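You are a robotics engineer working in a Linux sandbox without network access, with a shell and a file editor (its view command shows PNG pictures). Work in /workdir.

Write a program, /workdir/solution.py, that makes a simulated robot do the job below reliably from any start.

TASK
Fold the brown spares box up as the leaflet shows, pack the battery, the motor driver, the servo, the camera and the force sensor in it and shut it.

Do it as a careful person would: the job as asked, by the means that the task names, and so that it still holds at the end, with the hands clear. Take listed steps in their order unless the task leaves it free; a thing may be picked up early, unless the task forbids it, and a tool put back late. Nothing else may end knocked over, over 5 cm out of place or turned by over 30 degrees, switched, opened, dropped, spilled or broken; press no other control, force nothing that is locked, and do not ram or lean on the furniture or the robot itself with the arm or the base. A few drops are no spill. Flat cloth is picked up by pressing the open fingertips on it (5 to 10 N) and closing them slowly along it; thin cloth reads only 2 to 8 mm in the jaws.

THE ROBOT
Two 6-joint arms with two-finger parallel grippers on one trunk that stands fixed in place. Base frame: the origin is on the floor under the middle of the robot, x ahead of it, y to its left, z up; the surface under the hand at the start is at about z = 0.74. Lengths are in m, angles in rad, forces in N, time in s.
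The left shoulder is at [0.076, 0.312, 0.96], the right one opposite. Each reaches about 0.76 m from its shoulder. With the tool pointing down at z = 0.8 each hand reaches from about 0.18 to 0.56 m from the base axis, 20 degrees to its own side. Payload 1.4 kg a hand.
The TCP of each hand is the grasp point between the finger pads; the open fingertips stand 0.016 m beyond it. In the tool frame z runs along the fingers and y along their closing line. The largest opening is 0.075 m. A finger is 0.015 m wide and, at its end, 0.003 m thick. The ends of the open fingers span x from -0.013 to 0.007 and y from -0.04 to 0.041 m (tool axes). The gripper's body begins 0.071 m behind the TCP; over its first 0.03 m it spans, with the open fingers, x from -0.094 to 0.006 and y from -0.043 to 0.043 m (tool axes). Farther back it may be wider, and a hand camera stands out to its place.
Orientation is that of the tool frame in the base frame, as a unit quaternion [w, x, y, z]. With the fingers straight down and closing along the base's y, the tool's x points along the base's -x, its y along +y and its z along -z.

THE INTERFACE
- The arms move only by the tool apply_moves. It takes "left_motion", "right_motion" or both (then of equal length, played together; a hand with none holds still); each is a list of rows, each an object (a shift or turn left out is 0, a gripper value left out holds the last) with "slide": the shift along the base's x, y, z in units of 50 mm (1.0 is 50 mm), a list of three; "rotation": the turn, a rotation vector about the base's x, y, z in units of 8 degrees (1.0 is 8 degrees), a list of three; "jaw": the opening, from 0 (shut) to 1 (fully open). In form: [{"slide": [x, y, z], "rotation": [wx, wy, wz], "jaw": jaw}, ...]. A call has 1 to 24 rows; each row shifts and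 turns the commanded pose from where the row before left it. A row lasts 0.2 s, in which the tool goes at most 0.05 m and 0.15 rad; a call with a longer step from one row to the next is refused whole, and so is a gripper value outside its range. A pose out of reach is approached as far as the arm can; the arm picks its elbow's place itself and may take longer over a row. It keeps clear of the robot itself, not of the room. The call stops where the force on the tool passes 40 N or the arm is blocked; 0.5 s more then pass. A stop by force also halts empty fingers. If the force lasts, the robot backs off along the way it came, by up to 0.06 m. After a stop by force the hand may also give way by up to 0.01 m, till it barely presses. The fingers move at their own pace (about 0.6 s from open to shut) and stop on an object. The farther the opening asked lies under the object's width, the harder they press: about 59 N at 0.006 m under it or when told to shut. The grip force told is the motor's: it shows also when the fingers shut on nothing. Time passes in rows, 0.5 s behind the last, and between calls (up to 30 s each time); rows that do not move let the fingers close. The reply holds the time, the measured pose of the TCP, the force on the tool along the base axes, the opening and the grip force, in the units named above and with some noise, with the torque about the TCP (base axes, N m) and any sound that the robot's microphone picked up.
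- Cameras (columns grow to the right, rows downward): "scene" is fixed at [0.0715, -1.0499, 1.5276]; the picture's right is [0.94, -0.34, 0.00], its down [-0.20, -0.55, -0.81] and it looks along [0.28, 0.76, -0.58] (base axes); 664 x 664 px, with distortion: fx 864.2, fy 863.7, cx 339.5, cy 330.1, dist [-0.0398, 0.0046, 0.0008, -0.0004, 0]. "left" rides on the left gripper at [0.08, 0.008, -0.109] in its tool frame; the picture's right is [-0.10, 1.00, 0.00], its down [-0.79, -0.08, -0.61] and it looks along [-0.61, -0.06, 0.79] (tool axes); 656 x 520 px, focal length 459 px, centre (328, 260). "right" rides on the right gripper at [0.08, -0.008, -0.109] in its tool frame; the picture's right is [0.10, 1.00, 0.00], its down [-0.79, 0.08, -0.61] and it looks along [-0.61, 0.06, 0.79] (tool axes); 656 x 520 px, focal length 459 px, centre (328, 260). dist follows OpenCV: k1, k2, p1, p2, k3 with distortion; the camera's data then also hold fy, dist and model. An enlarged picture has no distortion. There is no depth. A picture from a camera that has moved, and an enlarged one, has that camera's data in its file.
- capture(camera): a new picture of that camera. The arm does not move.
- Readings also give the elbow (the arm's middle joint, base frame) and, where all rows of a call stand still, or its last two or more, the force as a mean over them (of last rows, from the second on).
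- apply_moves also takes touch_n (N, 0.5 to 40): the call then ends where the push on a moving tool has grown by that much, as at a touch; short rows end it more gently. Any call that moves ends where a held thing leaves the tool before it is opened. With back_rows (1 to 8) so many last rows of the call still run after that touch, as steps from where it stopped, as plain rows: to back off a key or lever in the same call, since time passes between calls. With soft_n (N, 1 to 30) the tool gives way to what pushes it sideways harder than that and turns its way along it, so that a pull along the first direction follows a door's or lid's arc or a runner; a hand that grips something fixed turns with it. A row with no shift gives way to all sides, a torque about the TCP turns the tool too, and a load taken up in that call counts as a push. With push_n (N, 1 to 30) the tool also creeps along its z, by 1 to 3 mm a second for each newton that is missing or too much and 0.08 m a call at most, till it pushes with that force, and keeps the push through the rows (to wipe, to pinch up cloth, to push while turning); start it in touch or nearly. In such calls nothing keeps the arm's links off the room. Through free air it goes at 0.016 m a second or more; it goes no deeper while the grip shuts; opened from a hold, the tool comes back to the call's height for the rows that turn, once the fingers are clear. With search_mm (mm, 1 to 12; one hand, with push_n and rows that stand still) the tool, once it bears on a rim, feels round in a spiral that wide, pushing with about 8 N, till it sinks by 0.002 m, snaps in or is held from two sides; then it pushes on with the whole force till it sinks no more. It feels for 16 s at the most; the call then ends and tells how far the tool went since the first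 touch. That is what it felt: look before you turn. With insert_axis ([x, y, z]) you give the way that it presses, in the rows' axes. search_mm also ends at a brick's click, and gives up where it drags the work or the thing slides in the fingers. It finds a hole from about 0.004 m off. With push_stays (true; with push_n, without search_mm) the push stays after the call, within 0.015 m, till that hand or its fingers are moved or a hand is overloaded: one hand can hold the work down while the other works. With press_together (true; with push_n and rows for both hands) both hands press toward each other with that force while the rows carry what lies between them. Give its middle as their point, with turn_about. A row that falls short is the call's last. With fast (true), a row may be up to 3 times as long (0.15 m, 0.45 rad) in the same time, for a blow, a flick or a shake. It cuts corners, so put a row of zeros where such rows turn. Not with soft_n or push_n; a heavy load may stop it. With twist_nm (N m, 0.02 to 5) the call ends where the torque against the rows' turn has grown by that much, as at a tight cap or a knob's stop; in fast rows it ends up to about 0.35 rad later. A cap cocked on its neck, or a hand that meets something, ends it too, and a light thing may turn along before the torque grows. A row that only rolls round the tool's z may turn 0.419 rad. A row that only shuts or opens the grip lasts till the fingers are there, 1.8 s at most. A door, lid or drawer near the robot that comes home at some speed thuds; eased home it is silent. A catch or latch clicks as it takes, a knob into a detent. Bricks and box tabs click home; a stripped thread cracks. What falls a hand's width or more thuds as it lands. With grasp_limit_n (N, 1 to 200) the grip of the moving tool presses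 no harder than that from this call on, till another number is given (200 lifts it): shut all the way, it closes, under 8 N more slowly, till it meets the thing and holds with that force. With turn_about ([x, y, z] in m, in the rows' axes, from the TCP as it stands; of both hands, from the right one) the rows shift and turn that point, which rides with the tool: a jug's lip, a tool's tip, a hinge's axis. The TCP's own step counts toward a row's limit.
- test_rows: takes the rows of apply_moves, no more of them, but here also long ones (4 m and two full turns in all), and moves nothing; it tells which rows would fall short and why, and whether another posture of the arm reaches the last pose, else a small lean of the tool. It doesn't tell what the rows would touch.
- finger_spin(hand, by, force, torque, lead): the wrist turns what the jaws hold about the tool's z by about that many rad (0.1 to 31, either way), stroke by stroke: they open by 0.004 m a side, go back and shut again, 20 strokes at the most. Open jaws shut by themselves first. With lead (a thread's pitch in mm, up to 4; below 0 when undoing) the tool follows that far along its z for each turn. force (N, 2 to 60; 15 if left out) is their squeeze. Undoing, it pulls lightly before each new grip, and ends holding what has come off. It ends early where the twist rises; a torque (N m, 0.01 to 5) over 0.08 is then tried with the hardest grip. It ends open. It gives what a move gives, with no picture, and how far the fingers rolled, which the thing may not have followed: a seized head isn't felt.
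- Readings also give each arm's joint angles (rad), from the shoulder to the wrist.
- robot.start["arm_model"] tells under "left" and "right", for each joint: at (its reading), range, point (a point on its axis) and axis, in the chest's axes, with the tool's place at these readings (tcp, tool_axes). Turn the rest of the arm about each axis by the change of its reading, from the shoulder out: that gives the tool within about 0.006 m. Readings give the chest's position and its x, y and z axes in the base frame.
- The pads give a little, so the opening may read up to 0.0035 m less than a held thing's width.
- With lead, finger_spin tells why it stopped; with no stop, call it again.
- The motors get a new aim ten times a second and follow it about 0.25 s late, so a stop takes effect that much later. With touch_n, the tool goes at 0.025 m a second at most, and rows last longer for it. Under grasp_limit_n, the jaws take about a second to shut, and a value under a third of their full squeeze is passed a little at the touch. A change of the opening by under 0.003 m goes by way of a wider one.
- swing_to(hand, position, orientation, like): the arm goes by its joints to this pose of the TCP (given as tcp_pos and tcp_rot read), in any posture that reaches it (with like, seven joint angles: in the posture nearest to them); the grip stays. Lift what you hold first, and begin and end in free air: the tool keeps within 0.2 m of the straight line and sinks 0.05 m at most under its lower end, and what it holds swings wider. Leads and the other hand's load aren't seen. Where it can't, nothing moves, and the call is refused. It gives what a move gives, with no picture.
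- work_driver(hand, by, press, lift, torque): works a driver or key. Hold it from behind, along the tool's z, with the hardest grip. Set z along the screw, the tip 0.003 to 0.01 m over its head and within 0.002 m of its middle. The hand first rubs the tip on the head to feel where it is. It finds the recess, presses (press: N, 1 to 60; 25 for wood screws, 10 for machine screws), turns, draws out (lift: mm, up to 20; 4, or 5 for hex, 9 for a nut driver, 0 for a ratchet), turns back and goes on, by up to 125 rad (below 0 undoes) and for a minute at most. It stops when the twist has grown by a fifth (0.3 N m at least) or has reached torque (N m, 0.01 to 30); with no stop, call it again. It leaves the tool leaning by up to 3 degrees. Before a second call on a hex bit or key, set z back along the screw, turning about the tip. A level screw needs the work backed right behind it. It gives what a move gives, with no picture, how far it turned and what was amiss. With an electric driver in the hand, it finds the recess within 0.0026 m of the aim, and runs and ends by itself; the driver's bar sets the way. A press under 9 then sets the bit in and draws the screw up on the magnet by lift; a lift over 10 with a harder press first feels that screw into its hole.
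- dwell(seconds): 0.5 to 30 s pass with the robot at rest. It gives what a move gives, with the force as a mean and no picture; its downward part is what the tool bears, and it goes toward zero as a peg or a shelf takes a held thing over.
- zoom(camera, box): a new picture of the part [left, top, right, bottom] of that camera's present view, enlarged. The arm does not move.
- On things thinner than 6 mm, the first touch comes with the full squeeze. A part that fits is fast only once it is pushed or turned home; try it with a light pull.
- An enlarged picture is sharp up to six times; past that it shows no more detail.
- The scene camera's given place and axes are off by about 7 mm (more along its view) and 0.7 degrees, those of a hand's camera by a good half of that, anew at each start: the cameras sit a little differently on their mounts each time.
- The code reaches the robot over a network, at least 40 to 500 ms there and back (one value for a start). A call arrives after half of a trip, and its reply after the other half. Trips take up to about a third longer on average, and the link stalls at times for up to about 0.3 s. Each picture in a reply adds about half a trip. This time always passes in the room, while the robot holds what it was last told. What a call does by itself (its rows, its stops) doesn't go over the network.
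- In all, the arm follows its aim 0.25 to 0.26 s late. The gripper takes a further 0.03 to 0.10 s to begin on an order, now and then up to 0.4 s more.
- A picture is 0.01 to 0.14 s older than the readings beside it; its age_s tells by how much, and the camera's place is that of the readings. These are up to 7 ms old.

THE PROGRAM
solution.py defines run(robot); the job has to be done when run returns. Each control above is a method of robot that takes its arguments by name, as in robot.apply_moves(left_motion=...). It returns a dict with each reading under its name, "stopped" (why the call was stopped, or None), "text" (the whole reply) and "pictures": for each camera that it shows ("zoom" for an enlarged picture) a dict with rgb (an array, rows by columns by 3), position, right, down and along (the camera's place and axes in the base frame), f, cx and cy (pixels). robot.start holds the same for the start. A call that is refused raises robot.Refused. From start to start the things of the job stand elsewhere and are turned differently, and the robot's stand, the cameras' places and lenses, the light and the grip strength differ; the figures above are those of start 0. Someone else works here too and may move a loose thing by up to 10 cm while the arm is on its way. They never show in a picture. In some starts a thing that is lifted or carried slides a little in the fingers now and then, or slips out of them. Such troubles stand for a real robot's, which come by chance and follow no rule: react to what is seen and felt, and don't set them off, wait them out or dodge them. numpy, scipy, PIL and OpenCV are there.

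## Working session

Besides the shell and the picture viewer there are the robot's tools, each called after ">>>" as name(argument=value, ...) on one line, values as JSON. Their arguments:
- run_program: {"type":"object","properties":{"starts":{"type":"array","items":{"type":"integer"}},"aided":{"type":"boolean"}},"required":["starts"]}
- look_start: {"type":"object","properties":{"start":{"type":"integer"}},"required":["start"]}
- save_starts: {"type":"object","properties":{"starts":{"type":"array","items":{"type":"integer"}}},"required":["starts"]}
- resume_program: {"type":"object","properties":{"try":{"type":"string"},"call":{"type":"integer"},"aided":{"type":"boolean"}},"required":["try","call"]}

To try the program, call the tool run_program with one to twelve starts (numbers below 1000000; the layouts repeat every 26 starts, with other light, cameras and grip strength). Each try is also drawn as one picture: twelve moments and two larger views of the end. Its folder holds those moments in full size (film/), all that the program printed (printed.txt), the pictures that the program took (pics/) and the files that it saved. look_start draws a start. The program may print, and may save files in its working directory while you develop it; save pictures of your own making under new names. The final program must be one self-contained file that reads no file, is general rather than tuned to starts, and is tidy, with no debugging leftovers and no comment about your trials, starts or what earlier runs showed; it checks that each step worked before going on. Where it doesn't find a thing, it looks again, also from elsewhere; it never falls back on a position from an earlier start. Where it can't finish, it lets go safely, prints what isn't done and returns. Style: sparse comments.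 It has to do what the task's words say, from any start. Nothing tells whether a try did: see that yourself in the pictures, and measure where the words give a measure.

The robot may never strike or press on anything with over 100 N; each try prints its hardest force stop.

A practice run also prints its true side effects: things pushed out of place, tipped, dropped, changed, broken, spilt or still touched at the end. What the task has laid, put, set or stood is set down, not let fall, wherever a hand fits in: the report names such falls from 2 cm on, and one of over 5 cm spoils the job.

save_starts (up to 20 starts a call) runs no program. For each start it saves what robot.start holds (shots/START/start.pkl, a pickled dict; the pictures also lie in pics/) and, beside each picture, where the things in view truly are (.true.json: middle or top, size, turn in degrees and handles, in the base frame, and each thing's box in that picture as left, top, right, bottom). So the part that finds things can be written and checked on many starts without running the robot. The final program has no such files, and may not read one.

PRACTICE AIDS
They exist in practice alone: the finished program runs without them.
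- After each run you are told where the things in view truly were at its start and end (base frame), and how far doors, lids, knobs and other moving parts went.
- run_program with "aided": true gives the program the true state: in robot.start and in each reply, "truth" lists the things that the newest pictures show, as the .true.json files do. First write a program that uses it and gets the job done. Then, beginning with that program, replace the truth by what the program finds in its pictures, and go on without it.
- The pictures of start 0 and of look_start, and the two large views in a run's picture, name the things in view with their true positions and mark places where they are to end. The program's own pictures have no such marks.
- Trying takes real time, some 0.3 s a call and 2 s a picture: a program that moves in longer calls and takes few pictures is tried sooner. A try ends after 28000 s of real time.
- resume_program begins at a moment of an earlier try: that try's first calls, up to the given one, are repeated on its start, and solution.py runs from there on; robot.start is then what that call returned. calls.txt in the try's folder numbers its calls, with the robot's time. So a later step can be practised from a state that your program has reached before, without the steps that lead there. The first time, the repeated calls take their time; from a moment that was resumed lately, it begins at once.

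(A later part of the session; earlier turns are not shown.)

```bash
cd /workdir && ls runs | tail -15 && wc -l src/*.py && cat src/h_job.py
```

```text
073_start2
073_start3
073_start5
073_start6
073_start9
074_start0
074_start1
074_start10
074_start11
074_start2
074_start3
074_start5
074_start6
074_start8
074_start9
  121 src/a_geom.py
  107 src/b_view.py
  340 src/c_box.py
  158 src/c_parts.py
  269 src/d_arm.py
  254 src/e_bench.py
  148 src/f_move.py
  389 src/g_fold.py
  173 src/h_job.py
 1959 total
# The job.

class Job(Folder):
    def lay_out(self):
        """Takes the bench to reach as far as the things on it, and picks the blank's working place."""
        blank, parts = self.box.cloud(), np.array([part.pose[:3, 3] for part in self.parts])
        low, high = np.r_[blank, parts].min(0), np.r_[blank, parts].max(0)
        self.blocks = [np.array([(low[0] + 0.12, -2, 0), (2, low[1] - 0.08, 0.98)]), np.array([(-1, max(high[1] + 0.13, 0.55), 0), (2, 2, 2)])]
        self.spots = np.array([(x, y, TABLE) for x in np.arange(max(self.edge + 0.05, 0.26), 0.61, 0.02)
                               for y in np.arange(low[1] + 0.005, max(high[1], 0.48), 0.02) if x < blank[:, 0].max() - 0.03 or y > 0.36])
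        facing, x = np.sign(self.box.pose[1, 1]), max(self.edge + 0.086, 0.38)
        least = low[1] + (0.29 if facing > 0 else 0.4)

        def cost(y):
            self.site = on_table(x, y, 90 - 90 * facing)
            return 300 * abs(y - 0.03 * facing) + 1500 * max(0, least - y) + np.clip(-600 * self.room(parts), 0, 12).sum()

        cost(min(np.arange(-0.03, 0.085, 0.01), key=cost))
        print('site', self.edge, self.site[:2, 3] * 1000, self.room(parts) * 1000, parts[:, :2].ravel() * 1000)

    def nearest_first(self, kind):
        return [f"left {kind}", f"right {kind}"][::round(self.site[0, 0])]

    def site_for(self, name):
        """The working place for a crease: one on the robot's side has to lie over the bench, one on the far side in reach."""
        beyond = (self.site @ PANELS[name].hinge)[0, 3] - self.site[0, 3]
        x = max(self.edge + 0.138, 0.385) if beyond < 0 else np.clip(self.edge + 0.08, 0.375, 0.43)
        return shift(x - self.site[0, 3]) @ self.site if abs(beyond) > 0.05 else self.site

    def room(self, points):
        """By how much a part at each point would be clear of the work on the blank and of its way there."""
        outline = np.r_[RIM[::3], GRID[::5]]
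        work = apply(self.site, np.r_[outline, [(x, -0.215, 0) for x in (-0.02, 0.02)]])
        first = self.site_for(self.nearest_first("side")[0])
        way = np.concatenate([apply(blend(self.box.pose, first, share), outline) for share in (0.25, 0.5, 0.75, 1)])
        return np.min([np.linalg.norm(points[:, None] - cloud, axis=2).min(1) - margin for cloud, margin in ((work, 0.07), (way, 0.04))], axis=0)

    def make_room(self, allowed):
        """Sets parts that lie in the way aside."""
        for part in self.parts:
            def better_spots():
                here, others = part.pose[:3, 3], np.array([other.pose[:3, 3] for other in self.parts if other is not part])
                room = np.minimum(self.room(self.spots), np.linalg.norm(self.spots[:, None] - others, axis=2).min(1) - 0.08)
                reach = np.hypot(self.spots[:, 0] - 0.06, self.spots[:, 1] - 0.3 * np.sign(here[1]))
                costs = np.linalg.norm(self.spots - here, axis=1) - 12 * np.minimum(room, 0.015) + 5 * np.maximum(reach - 0.5, 0)
                now = self.room(here[None])[0]
                return [self.spots[i] for i in np.argsort(costs)[:3] if now < -allowed and room[i] > now + 0.018 and reach[i] < 0.58]

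            def step(attempt):
                self.move(part, [(2 * i, shift(*spot) @ rz(yaw)) for i, spot in enumerate(spots) for yaw in range(0, 360, 30)])
                spots.clear()

            spots = better_spots()
            self.insist(f"the {part.name} would not be set aside", lambda: not spots, step, crease=None)

    def insist(self, complaint, done, step, tries=5, crease="base"):
        """Repeats a step until it has worked, with the blank at the working place for a crease, if one is named."""
        cramped = False
        for attempt in range(tries):
            try:
                if done():
                    return
                if crease and cramped:
                    self.drag(shift((-0.015, 0, 0.015)[attempt % 3]) @ self.site_for(crease))
                elif crease:
                    self.settle(crease)
                cramped = False
                step(attempt)
            except Stopped as e:
                print('STOPPED', e)
                self.back_off()
            except OutOfReach as e:
                print('REACH', e)
                cramped = True
        if not done():
            raise Failed(complaint)

    def settle(self, name):
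        site, hinge = self.site_for(name), PANELS[name].hinge

        def placed():
            self.measured()
            off = np.maximum(np.abs(gap(self.box.pose, site)), np.abs(gap(self.box.pose @ hinge, site @ hinge)))
            return np.all(off[[0, 1, 5]] < (0.028, 0.038, 0.15)) and self.box.pose[0, 3] > min(site[0, 3], self.edge + 0.08) - 0.018

        self.make_room(0.035)
        self.insist("the blank would not slide into place", placed, lambda attempt: self.drag(site), 8, None)

    def lift_edge(self, name):
        self.insist(f"the {name} would not lift", lambda: PANELS[name].width * sind(min(self.measured(name), 90)) > 10.5,
                    lambda attempt: self.pry(name), 9, name)

    def stand_up(self, name, least, angle):
        def step(attempt):
            self.lift_edge(name)
            self.crease(name, angle + attempt, 1.5 + attempt / 2)

        self.insist(f"the {name} would not stay up", lambda: self.measured(name) > least, step, 8, name)

    def turn_in(self, name):
        least, short = (86, 0) if "back" in name else (64, 19)
        self.insist(f"the {name} would not stay in", lambda: self.box.angle[name] > 45 and self.measured(name) > least,
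                    lambda attempt: self.fold_ear(name, short, 1.5 + attempt))

    def prepare(self):
        self.survey()
        self.lay_out()
        self.make_room(0.005)

    def fold_tray(self):
        for name in self.nearest_first("side"):
            self.stand_up(name, 80, 158)
        for name in (*FRONT_EARS, "right back ear", "left back ear"):
            self.turn_in(name)
        self.lift_edge("inner wall")
        self.insist("the inner wall's tabs would not go home", lambda: self.box.locked, lambda attempt: self.roll_front(), tries=4)

    def fold_lid(self):
        for name in self.nearest_first("wing")[::-1]:
            self.stand_up(name, 89, 174)
        self.stand_up("flap", 52, 130)
        for name in ("left wing", "right wing", "left back ear", "right back ear"):
            self.box.expect(name, self.box.angle[name], 0.1)
        self.insist("the back wall would not rise", lambda: self.measured("back wall") > 28, lambda attempt: self.raise_back(), tries=4)

    def fill(self):
        for name in BACK:
            self.box.expect(name, self.box.angle[name], 0.5)
        for part in self.parts:
            self.insist(f"the {part.name} would not go in", lambda: part.packed, lambda attempt: self.pack(part), 7, None)

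    def is_shut(self):
        """Whether a fresh picture shows the lid down, with none of the parts in sight and no card sticking out."""
        box = self.box
        if self.measured("back wall") + self.measured("lid") < 170:
            return False
        view = self.look(self.face(apply(box.pose, (0, -0.04, 0.048)), 120, [], across=box.pose[:3, 1]))
        print('shut?', box.mismatch(view), [part.name for part in view.parts])
        if self.lost or box.mismatch(view) > 0.6 or any(self.inside(part) for part in view.parts):
            for name, angle in zip(BACK, (60, 50, 55)):
                box.expect(name, angle, 30)
            self.measured("back wall"), self.measured("lid")
            return False
        return box.angle["back wall"] + box.angle["lid"] > 174

    def close(self):
        self.insist("the lid would not shut", self.is_shut, lambda attempt: self.shut(), crease=None)

    def retire(self):
        for arm in self.arms:
            if arm.load:
                free = self.spots[self.room(self.spots) > -0.02]
                spots = free[np.argsort(np.linalg.norm(free - arm.pose[:3, 3], axis=1))[:6]]
                self.put(arm, [(0, shift(*spot) @ rz(yaw)) for spot in spots for yaw in range(0, 360, 30)], False)
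            self.let_go(arm)
        for arm in self.arms:
            self.park(arm).go()


def run(robot):
    job = Job(robot)
    steps = [("find the blank and the parts", job.prepare), ("fold the tray", job.fold_tray), ("fold the lid", job.fold_lid),
             ("pack the parts", job.fill), ("shut the box", job.close)]
    try:
        while steps:
            steps[0][1]()
            steps.pop(0)
        print("The box is folded, packed and shut.")
    except (Failed, robot.Refused) as trouble:
        print(f"Stopped, as {trouble}. Not done: {', '.join(name for name, _ in steps)}.")
        job.back_off()
    with contextlib.suppress(Failed, robot.Refused):
        job.retire()
```

```bash
cd /workdir && cat src/g_fold.py
```

```text
# Folding.

BACK = ("back wall", "lid", "flap")


def spot(names, angles, radius, off=0.0):
    """A place on the last of a chain of panels, or off its outer face, in the frame of the first crease."""
    lengths, slopes = [*(PANELS[name].width for name in names[:-1]), radius], np.cumsum(angles)
    return lengths @ cosd(slopes) + off * sind(slopes[-1]), lengths @ sind(slopes) - off * cosd(slopes[-1])


class Stance:
    """A hand with its jaws across a crease. Places are in mm in the crease's frame; a positive lean is inward."""

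    def __init__(self, box, arm, name, along, flip, sway):
        self.box, self.arm, self.name, self.along = box, arm, name, -along * np.sign(flip)
        self.grip = rx(sway) @ rz(flip) @ DOWN
        self.cost = 0.25 * abs(sway) + 0.06 * abs(along)
        self.renew()

    def renew(self):
        self.hinge = self.box.hinge(self.name)
        return self

    def at(self, x, z, lean, beside=0.0):
        return self.hinge @ mm(x, self.along, z) @ ry(-lean) @ mm(beside) @ self.grip


class Folder(Mover):
    def nearer(self, end):
        """The hand on the side of the lid (1) or of the front wall (-1)."""
        return self.left if end * self.box.pose[1, 1] > 0 else self.right

    def stances(self, name, arms, sways):
        places = (14,) if "wall" in name else (0, -25, 25) if "wing" in name else (0, -25, 25, -50, 50)
        stances = [Stance(self.box, arm, name, *rest) for arm in arms for rest in itertools.product(places, (90, -90), sways)]
        return sorted(stances, key=lambda stance: stance.cost)

    def bear(self, arm, newtons):
        """Presses down until the reading shows about that force."""
        (arm if arm.push.any() else arm.press(0.6 * newtons)).go()
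        for _ in range(4):
            lack = newtons - arm.force[2]
            if -7 < lack < 4:
                break
            more = np.clip(0.7 * lack - arm.push[2], 0.3 * newtons, 1.5 * newtons) / -arm.push[2]
            arm.to(arm.goal, speed=0.05, push=more * arm.push).go()

    def hold_for(self, worker, ways, spots, later=()):
        """Pins the blank with the other hand at one of the spots and returns which way then suits the worker."""
        holder, standing, swept, holds = self.rig.other(worker), self.standing(later), [], []
        for number, (cost, opening, way) in enumerate(ways):
            if len(swept) < 12 and all(self.possible(worker, pose, opening, other=False) for pose in way):
                swept.append((cost, np.concatenate([worker.balls(worker.believed(pose), opening) for pose in way]), number))
        styles = [*((0.2 * abs(lean), 75, ry(lean)) for lean in (0, -15, 15, -30, 30)), (25, 0, rx(20)), (25, 0, rx(-20))]
        for (cost, x, y), yaw, (extra, opening, lean) in itertools.product(spots, range(0, 360, 30), styles):
            place = mm(x, y, 3) @ rz(yaw) @ lean @ DOWN
            pose = self.box.pose @ place
            if self.over_bench(pose, opening) and all(self.possible(holder, mm(z=z) @ pose, opening + 10, False, standing) for z in (0, 40)):
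                holds.append((cost + extra, holder.balls(holder.believed(pose), opening), place, opening))
        if holder.push.any() and self.possible(holder, holder.goal, holder.opening, False, standing):
            holds.append((-25, holder.balls(holder.believed(holder.goal)), None, None))
        if not swept or not holds:
            raise OutOfReach("the hands cannot both reach the blank")
        (_, one, number), (_, two, place, opening) = min(itertools.product(swept, holds), key=lambda pair: (
            pair[0][0] + pair[1][0] + 2000 * max(0, 0.038 - apart(pair[0][1], pair[1][1]))))
        print('hold', len(swept), len(holds), f'{apart(one, two):.3f}', ways[number][0], opening)
        if place is not None:
            self.let_go(worker)
            self.let_go(holder)
            self.confirm(self.travel(holder.jaw(opening), mm(z=40) @ self.box.pose @ place))
            self.bear(holder.land(self.box.pose @ place), 22)
        return number

    def drag_grip(self, arm, end, places):
        standing = self.standing()
        for _, x, y, yaw, lean in sorted((abs(lean) + 0.1 * np.hypot(x, y - places[0]), x, y, yaw, lean) for x, y, yaw, lean
                                         in itertools.product((0, -45, 45), places, range(0, 360, 30), (0, -15, 15, -30, 30))):
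            grip = mm(x, y, 3) @ rz(yaw) @ ry(lean) @ DOWN
            poses = [mm(z=z) @ pose @ grip for pose in (self.box.pose, end) for z in (0, 40)]
            if all(self.over_bench(pose, 75) and arm.slack(pose) > 6 and self.possible(arm, pose, 75) for pose in poses):
                if self.possible(arm, poses[0], 85, cloud=standing):
                    return grip
        return None

    def drag(self, goal):
        """Slides the blank toward the goal under lightly pressed fingertips; turning it takes both hands."""
        box, off = self.box, gap(self.box.pose, goal)
        for arm in self.arms:
            self.let_go(arm)
        teams = [{self.nearer(1): (240, 275, 210), self.nearer(-1): (-45, -20)}] * int(abs(off[5]) > 0.07)
        for team, share in itertools.product(teams + [{arm: (60, 0, 120, 200)} for arm in self.arms], (1, 0.5)):
            end = nudged(box.pose, share * off * (1, 1, 0, 0, 0, len(team) - 1))
            grips = {arm: self.drag_grip(arm, end, places) for arm, places in team.items()}
            if all(grip is not None for grip in grips.values()):
                break
        else:
            raise Failed("the blank is out of reach")
        for arm, grip in grips.items():
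            self.confirm(self.travel(arm.jaw(75), mm(z=40) @ box.pose @ grip, end @ grip))
            arm.land(box.pose @ grip).press(7).go()
        self.lost = True
        aims = {arm: end @ inv(box.pose) @ arm.pose for arm in team}
        for _ in range(3):
            for arm, grip in grips.items():
                lag = gap(arm.pose, aims[arm])[:2]
                arm.to(end @ grip, speed=0.08, push=arm.push + np.r_[200 * lag / max(1, np.linalg.norm(lag) / 0.012), 0])
            self.rig.play()
            lags = np.array([gap(arm.pose, aims[arm])[:2] for arm in team])
            box.pose = shift(*-lags.mean(0)) @ end
            if np.abs(lags).max() < 0.006:
                break
        for arm in team:
            here = shift(*gap(arm.goal, arm.pose)[:2]) @ arm.goal
            arm.to(here).to(self.within_reach(arm, mm(z=90) @ here))
        self.look(arm, 0.03, 8)

    def solo(self, name, approach, leaning, leans, opening):
        """For work with one hand: the stance that gets farthest through the leans, and the last lean that it reaches."""
        for arm in self.arms:
            self.let_go(arm)
        best = (-np.inf, None, None)
        for stance in self.stances(name, self.arms, (0, -8, 8, -16, 16)):
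            arm = stance.arm
            if best[0] < leans[-1] + 3 - stance.cost and all(self.possible(arm, stance.at(*place), opening) for place in approach):
                reached = list(itertools.takewhile(lambda lean: self.possible(arm, stance.at(*leaning(lean)), opening), leans))
                if reached:
                    ease = min(15, *(arm.slack(stance.at(*place)) for place in (*approach, leaning(reached[-1])))) / 5
                    best = max(best, (reached[-1] - stance.cost + ease, stance, reached[-1]), key=lambda entry: entry[0])
        _, stance, lean = best
        if stance is None:
            raise OutOfReach(f"the {name} is out of reach")
        print('solo', name, stance.arm.name, stance.along, stance.cost, lean)
        self.confirm(self.travel(stance.arm.jaw(75), stance.at(*approach[0]), stance.at(*leaning(lean))))
        return stance.arm, stance.renew(), lean

    def pry(self, name):
        """Lifts a flat panel's edge: one finger holds the blank down, the other bites the edge, the hand rolls."""
        width = PANELS[name].width
        arm, stance, lean = self.solo(name, [(width - 32, 28, -4)], lambda lean: (width - 70, 1.5, lean, 36), range(2, 39, 4), 75)
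        self.bear(arm.land(stance.at(width - 32, 0.5, -3.5)), 21)
        arm.jaw(width + 4).step(stance.at(width - 32, 0, -2)).wait(2).go(grasp_limit_n=15)
        heel, behind = width - 32 - arm.width / 2, arm.width - width
        for roll in np.linspace(0, lean, 7)[1:]:
            span = np.sqrt(width ** 2 - (behind * sind(roll)) ** 2) + behind * cosd(roll)
            arm.step(stance.at(heel, 1 - roll / 9, roll, span / 2)).jaw(width - 10)
        self.box.expect(name, 16, 6)
        arm.wait(2).go()
        arm.press(10).jaw(75).to(stance.at(heel, 1, lean / 2, 37.5), push=arm.push)
        self.look(arm.to(stance.at(width - 32, 35, 0)).go(grasp_limit_n=200), 0.02, 5)

    def crease(self, name, angle, seconds):
        """Pins the blank with one finger, rolls the panel's edge up with the other and then leans on the panel with that one."""
        box, width, start = self.box, PANELS[name].width, min(self.box.angle[name], 72)
        heel, level, slip = 72 - width * cosd(start), np.interp(start, (25, 60), (-1, 6)), np.interp(start, (40, 60), (5, 1))
        most = atand((width - 10) * sind(135), (width - 10) * cosd(135) + heel)
        arm, stance, lean = self.solo(name, [(6 - heel, width * sind(start) + 20, level, 37.5)],
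                                      lambda lean: (-heel, 1.5, lean, 37 - lean / 2), np.linspace(12, min(most, 38), 7), 70)

        def astride(*steps):
            for opening, roll in steps:
                arm.jaw(opening).step(stance.at(-heel, 1.5 - roll / 20, roll, opening / 2))
            return arm

        rolls = np.linspace(level, lean, 6)
        backs = heel - slip * np.linspace(0.3, 1, 6)
        rises = np.minimum(sind(start - level) + (backs * sind(rolls) - heel * sind(level) - 2) / width, sind(70))
        way = list(zip(backs * cosd(rolls) + width * np.sqrt(1 - rises ** 2), rolls))
        back, reached, pressing = backs[-1], lean + np.degrees(np.arcsin(rises[-1])), []
        if rises[-1] > sind(55):
            (span, radius), reached = back * sind([130, lean]) / sind(130 - lean), 125
            way += [(opening, lean) for opening in np.linspace(way[-1][0], span, 5)[1:]]
            for slope in np.linspace(130, angle, int((angle - 120) / 7))[1:]:
                x, z = radius * cosd(slope) + back, radius * sind(slope)
                roll = min(lean, atand(z, x))
                if back * cosd(roll) + width * cosd(slope - roll) > 2:
                    reached = slope - 5
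                    pressing.append((np.hypot(x, z), roll))
        arm.to(stance.at(5 - heel, 12, level, 37.5))
        self.bear(arm.land(stance.at(-heel, 1.5, level, 37.5)), 19)
        box.expect(name, max(start, 0.6 * (reached - 14)), 10)
        for ear in NAMES:
            if PANELS[ear].parent == name:
                box.expect(ear, -2, 6)
        with contextlib.suppress(Stopped):
            astride(*way, *pressing).go()
            self.rig.rest(seconds if pressing else 0.5)
        print('held', self.rig.robot.news(), round(heel), round(lean), round(reached))
        arm.press(12)
        astride(*pressing[::-1], *zip(np.minimum(np.linspace(way[-1][0], 90, 6), 75), np.linspace(lean, 4, 6)))
        self.look(arm.to(stance.at(8 - heel, 15, 2, 37.5), self.within_reach(arm, stance.at(4, width + 35, 0))), 0.025, 6)

    def fold_ear(self, name, short, seconds):
        """Leads the ear round with one finger until it is that short of its side wall, which the other finger backs."""
        box, end, side = self.box, 1 if "back" in name else -1, PANELS[name].parent
        arm, slope, start = self.nearer(end), box.angle[side], min(box.angle[name], 90) - 36
        bow = [(7 + 38 * cosd(a), 42 * sind(a)) for a in (start, *np.linspace(start + 25, 110, 5))] + [(-26, 33, 1)]

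        def place(lean, flip, sway, out, inward, backing=9):
            opening = max(0, inward + backing)
            x, z = spot([side], [slope], 28, -inward)
            hinge = box.pose @ mm(y=end * (83.3 + out)) @ inv(box.pose) @ box.hinge(side)
            return opening, hinge @ mm(x, 0, z) @ ry(max(0, out) / 4 - lean) @ mm(opening / 2) @ rx(sway) @ rz(flip) @ DOWN

        def lead(way):
            for (before, last), (opening, pose) in zip(way, way[1:]):
                arm.jaw((before + opening) / 2).step(blend(last, pose, 0.5)).jaw(opening).step(pose)
            return arm

        styles = sorted((0.5 * abs(lean) + abs(sway - 26), slope - 90 + lean, flip, sway * end * (1 if "left" in name else -1))
                        for lean, flip, sway in itertools.product((0, 8, 16, 24, -8), (90, -90), (26, 20, 32, 10)))
        ways = [(cost, 40, [mm(z=z) @ place(*style, *point)[1] for z, point in ((35, bow[0]), (0, bow[0]), (0, bow[-1]), (0, (-28, 0)))])
                for cost, *style in styles]
        _, *style = styles[self.hold_for(arm, ways, [(0.05 * y, x, -end * y) for x in (-35, 0, 35) for y in (30, 115, 160)])]
        round_about = [place(*style, *point) for point in bow]
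        self.travel(arm.jaw(0), mm(z=35) @ round_about[0][1]).jaw(round_about[0][0]).to(round_about[0][1], speed=0.12).go()
        box.expect(name, 92 - short, 8)
        lead(round_about).go()
        arm.jaw(short and short + 6).to(place(*style, -28, short + 6, 0)[1]).wait(int(seconds / ROW)).go(grasp_limit_n=12)
        lead([(arm.width, arm.goal), *round_about[:-4:-1]])
        arm.to(self.within_reach(arm, mm(z=50) @ arm.goal)).go(grasp_limit_n=200)

    def roll_front(self):
        """Sweeps the front wall up with the back of one finger, bending the wall top well over on the way."""
        box, arm = self.box, self.nearer(-1)
        stances = self.stances("front wall", [arm], (0, -10, 10))
        places = ((100, 0, -42), (-20, 70, -30, 25), (-20, 45, 0), (-5, 15, 12))
        ways = [(stance.cost, 42, [stance.at(*place) for place in places]) for stance in stances]
        stance = stances[self.hold_for(arm, ways, [(abs(x) / 5 + y / 4, x, y) for x in (-30, 0, 30) for y in (42, 55)])]
        x, z = spot(FRONT, [box.angle[name] for name in FRONT], 46)
        self.confirm(self.travel(arm.jaw(75), stance.renew().at(x - 25, z + 40, -20)))
        stance.renew()
        now = [box.angle[name] for name in FRONT]
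        for name, angle in zip(FRONT, (45, 40, 40)):
            box.expect(name, angle, 10)
        x, z = spot(FRONT, now, 46)
        start = (x + 5, max(z - 14, -0.5)) if sum(now) < 67 else spot(FRONT, now, 26, 12)
        arm.jaw(0).to(stance.at(start[0] + 8, max(z, start[1]) + 15, -42)).land(stance.at(*start, -42)).go()
        for angles in [now] * int(sum(now) < 40) + [(0, 25, 20), (8, 38, 24)]:
            x, z = spot(FRONT, np.maximum(angles, now), 46)
            if now[0] < 20:
                arm.to(stance.at(x - 9, max(z - 14, 0), -42), speed=0.05).go()
        for *angles, lean, opening in ((18, 48, 25, -28, 0), (28, 68, 26, -15, 20), (40, 78, 26, -8, 40), (56, 76, 24, -14, 48)):
            if angles[0] > min(now[0], 50):
                push = -3 * stance.hinge[:3, :3] @ (cosd(angles[0]), 0, sind(angles[0]))
                arm.jaw(opening).to(stance.at(*spot(FRONT, np.maximum(angles, now), 30, 3), lean, opening / 2), speed=0.06, push=push).go()
        arm.to(stance.at(22, 38, -34, -24), speed=0.06, push=-2 * stance.hinge[:3, 0])
        self.tuck_front(stance)

    def tuck_front(self, stance):
        """Works the inner wall down over the ears, easing off to let them slip forward, until the tabs click home."""
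        arm, clicks, outward, last = stance.arm, self.rig.clicks, stance.hinge[:3, 0], 0
        for _ in range(15):
            z = (inv(stance.hinge) @ arm.pose)[2, 3] * 1000
            dip = np.degrees(np.arcsin(np.clip((51 - z) / 36, -1, 1)))
            if dip > 35:
                break
            if z > last - 1.5:
                arm.jaw(47).to(stance.at(3, 40, -40, -23.5), speed=0.08, push=-2 * outward).go()
                last = np.inf
            else:
                opening, last = 9 + 34 * cosd(dip + 14), z
                arm.jaw(opening).to(stance.at(3, min(z - 11, 40), 0, -opening / 2), speed=0.04, push=(0, 0, -5)).go()
        else:
            raise Stopped("the inner wall sticks on the ears")
        for _ in range(3):
            # The fingertip strokes downward as it closes, which draws the wall top over.
            for x in np.arange(-6.5, 4 - min(arm.opening, 32), -3.2)[::-1]:
                z = 49.5 - np.sqrt((46 + x / 3) ** 2 - (x + 7) ** 2)
                arm.to(stance.at(x, z, 1, 1.5 - x / 2), speed=0.04, push=(0, 0, -8)).jaw(3 - x, 1)
            arm.wait(1).go()
            for opening, z, lean in ((6, 5, 3), (19, 6, 3), (20, 22, 3), (0, 20, 6), (0, 15, 11), (0, 13, 18), (28, 24, 0)):
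                if self.rig.clicks < clicks + 2:
                    pose = self.within_reach(arm, stance.at(-8 - opening / 4, z, lean, (5 + 20 * sind(lean)) / cosd(lean)))
                    arm.jaw(opening).to(pose, push=(0, 0, -8 * (opening < 10))).wait(1).go()
            if self.rig.clicks > clicks:
                break
        if self.rig.clicks > clicks:
            self.box.lock()
        arm.jaw(30, 1).to(stance.at(-3.5, 18, 0)).wait(1).jaw(75).to(stance.at(-20, 24, 0))
        arm.to(self.within_reach(arm, stance.at(-15, 95, 0))).go()
        self.let_go(self.rig.other(arm))
        self.park(self.rig.other(arm))
        self.look(arm)

    def raise_back(self):
        """Swings the back wall up by the flap, keeping the lid taut so that only the lower crease gives."""
        box, arm = self.box, self.nearer(1)

        def on_flap():
            now = [box.angle[name] for name in BACK]
            lean = np.clip(sum(now) - 90, -20, 15)
            return *spot(BACK, (*now[:2], lean + 90 - sum(now[:2])), 20), lean

        def raised(angle):
            lean = min(angle, angle / 10 + 18) - 20
            return *spot(BACK, (angle, 4, lean + 86 - angle), 20 + angle / 40), lean

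        stances = self.stances("back wall", [arm], (0, -10, 10, -20, 20, -30, 30))
        ways = [(stance.cost, 20, [stance.at(*place) for place in (on_flap(), raised(50), raised(75), raised(93))]) for stance in stances]
        spots = [(abs(x) / 5 - y / 4, x, y) for x in (-30, 0, 30) for y in (0, -18, -36)]
        stance = stances[self.hold_for(arm, ways, spots, {"back wall": 90, "lid": 8, "flap": 10})]
        self.confirm(self.travel(arm.jaw(75), mm(z=45) @ stance.renew().at(*on_flap())))
        arm.jaw(50).to(stance.renew().at(*on_flap()), speed=0.1).jaw(0, 3).go()
        angles = np.arange(93, box.angle["back wall"] + box.angle["lid"] + 3, -12)[::-1]
        for name, angle in zip(BACK, (36, 0, 37)):
            box.expect(name, angle, 8)
        for angle in angles:
            arm.to(stance.at(*raised(angle)), speed=0.09, push=4 * stance.hinge[:3, :3] @ (cosd(angle), 0, sind(angle))).go()
        self.rig.rest(1)
        arm.to(*(stance.at(*raised(angle)) for angle in (78, 60)), stance.at(*on_flap())).jaw(75, 3).go()
        arm.to(self.within_reach(arm, mm(z=50) @ arm.goal)).go()
        self.let_go(self.rig.other(arm))

    def stance_for(self, name, arm, places, opening):
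        for stance in self.stances(name, [arm], (0, -10, 10, -20, 20)):
            if all(self.possible(arm, stance.at(*place), opening) for place in places):
                return stance
        raise OutOfReach("the lid is out of reach")

    def shut(self):
        """One hand stops the box while the other brings the lid over and stays astride its crease."""
        box, now = self.box, [self.box.angle[name] for name in BACK[:2]]
        coming = [(*spot(BACK[:2], now, radius, off), -45) for radius, off in ((170, 35), (55, 14))]
        pushing = [(opening, (*spot(BACK[:2], np.maximum(angles, now), 53 + angles[1] / 10, 3), -45, opening / 2))
                   for *angles, opening in ((50, 4, 20), (70, 8, 45), (90, 12, 62), (90, 32, 62), (90, 48, 62))]
        if sum(now) > 120:
            coming, pushing = [(10, 125, -38), (10, 100, -38)], [(62, (12, 55, -38, -31))]
        front = self.stance_for("front wall", self.nearer(-1), [(5, 0, -42), (30, 97, 0), (-34, 65, -36), (-28, 133, 0)], 0)
        back = self.stance_for("back wall", self.nearer(1), [*coming, pushing[-1][1], (-3, 35, -16, -31)], 62)
        stop, arm, forward = front.arm, back.arm, front.hinge[:3, 0]
        self.travel(arm.jaw(0), back.at(*coming[0])).go()
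        self.confirm(self.travel(stop.jaw(75), front.at(45, 90, -25)))
        front.renew(), back.renew()
        self.bear(stop.jaw(0).to(front.at(30, 40, -42)).land(front.at(5, -0.5, -42)), 16)
        box.expect("back wall", 86, 2)
        box.expect("lid", 71, 5)
        box.expect("flap", box.angle["flap"], 4)
        arm.to(back.at(*coming[1])).go()
        for opening, place in pushing:
            arm.jaw(opening).to(back.at(*place), speed=0.06, push=2 * forward).go()
        arm.to(back.at(-2, 36, -38, -31), speed=0.05, push=2 * forward).go()
        arm.to(back.at(-2, 35, -15, -31), speed=0.05, push=2 * forward + (0, 0, -3)).wait(3).go()
        arm.to(back.at(-1, 35, -38, -31), speed=0.05, push=forward + (0, 0, -2)).go()
        self.look(stop.to(front.at(14, 10, -42), front.at(48, 45, -30), front.at(40, 130, -25)))
        if self.lost or box.angle["back wall"] + box.angle["lid"] < 146:
            raise Stopped("the lid would not come down")
        self.tuck_flap(front.renew(), back.renew())

    def tuck_flap(self, front, back):
        """Creases the flap by its edge, then takes the lid's corner between the fingers and leads the flap in."""
        box, arm, stay, forward = self.box, front.arm, back.arm, front.hinge[:3, 0]
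        lid, flap = box.angle["lid"] + box.angle["back wall"] - 87, min(box.angle["flap"], 62)

        def at_edge(lid, flap, off=0):
            x, z = spot(BACK, (87, lid, flap), 40)
            return front.at(off - 168 - x, z - 9, min(0, 20 - 0.42 * flap))

        def astride(lid, flap, above, off=2):
            (x, z), (flap_x, flap_z) = spot(BACK[:2], (87, lid), 137, above), spot(BACK, (87, lid, flap), 21, off)
            arm.jaw(np.hypot(flap_x - x, flap_z - z))
            return front.at(-173 - (x + flap_x) / 2, (z + flap_z) / 2, atand(flap_z - z, x - flap_x))

        def lean_on(pose, newtons, down=0.0):
            stay.to(stay.goal, push=(1 + newtons / 3) * forward + (0, 0, -2))
            arm.to(pose, speed=0.05, push=-newtons * (forward + (0, 0, down))).go()

        arm.to(at_edge(lid, flap, 14)).go()
        box.expect("flap", 62, 15)
        for *angles, newtons in ((lid, flap, 0), ((lid + 72) / 2, (flap + 80) / 2, 1.5), (72, 85, 3), (72, 110, 4), (71, 135, 5)):
            lean_on(at_edge(*angles), newtons)
        stay.wait(5).to(stay.goal, push=forward + (0, 0, -2))
        arm.wait(4).to(at_edge(72, 85, 5), at_edge(70, 55, 10), front.at(15, 130, -15)).go()
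        arm.to(mm(z=20) @ astride(lid, 62, 8, 12)).to(astride(lid, 62, 8, 12)).go()
        box.expect("lid", 71, 8)
        for *place, newtons in ((lid, 62, 7, 0), (71, 88, 6, 3), (71, 116, 4, 5), (77, 116, 2, 5), (84, 106, 2, 5)):
            lean_on(astride(*place), newtons, 0.4)
        if height(arm.pose) > height(arm.goal) + 9:
            raise Stopped("the flap sits on the front wall")
        stay.to(stay.goal, push=forward + (0, 0, -2))
        for lid, opening, lean in ((84, 45, -20), (87, 60, -10), (92.5, 60, -10)):
            x, z = spot(BACK[:2], (87, lid), 137, 2)
            arm.jaw(opening).to(front.at(-173 - x, z, lean, opening / 2), speed=0.05, push=(0, 0, -3)).go()
        stay.to(back.at(8, 60, -38, -31), back.at(25, 110, -30)).go()
        box.expect("lid", 91, 6)
        box.expect("flap", 88, 2)
        self.look(arm.jaw(75).to(self.within_reach(arm, front.at(20, 140, -15))))
```

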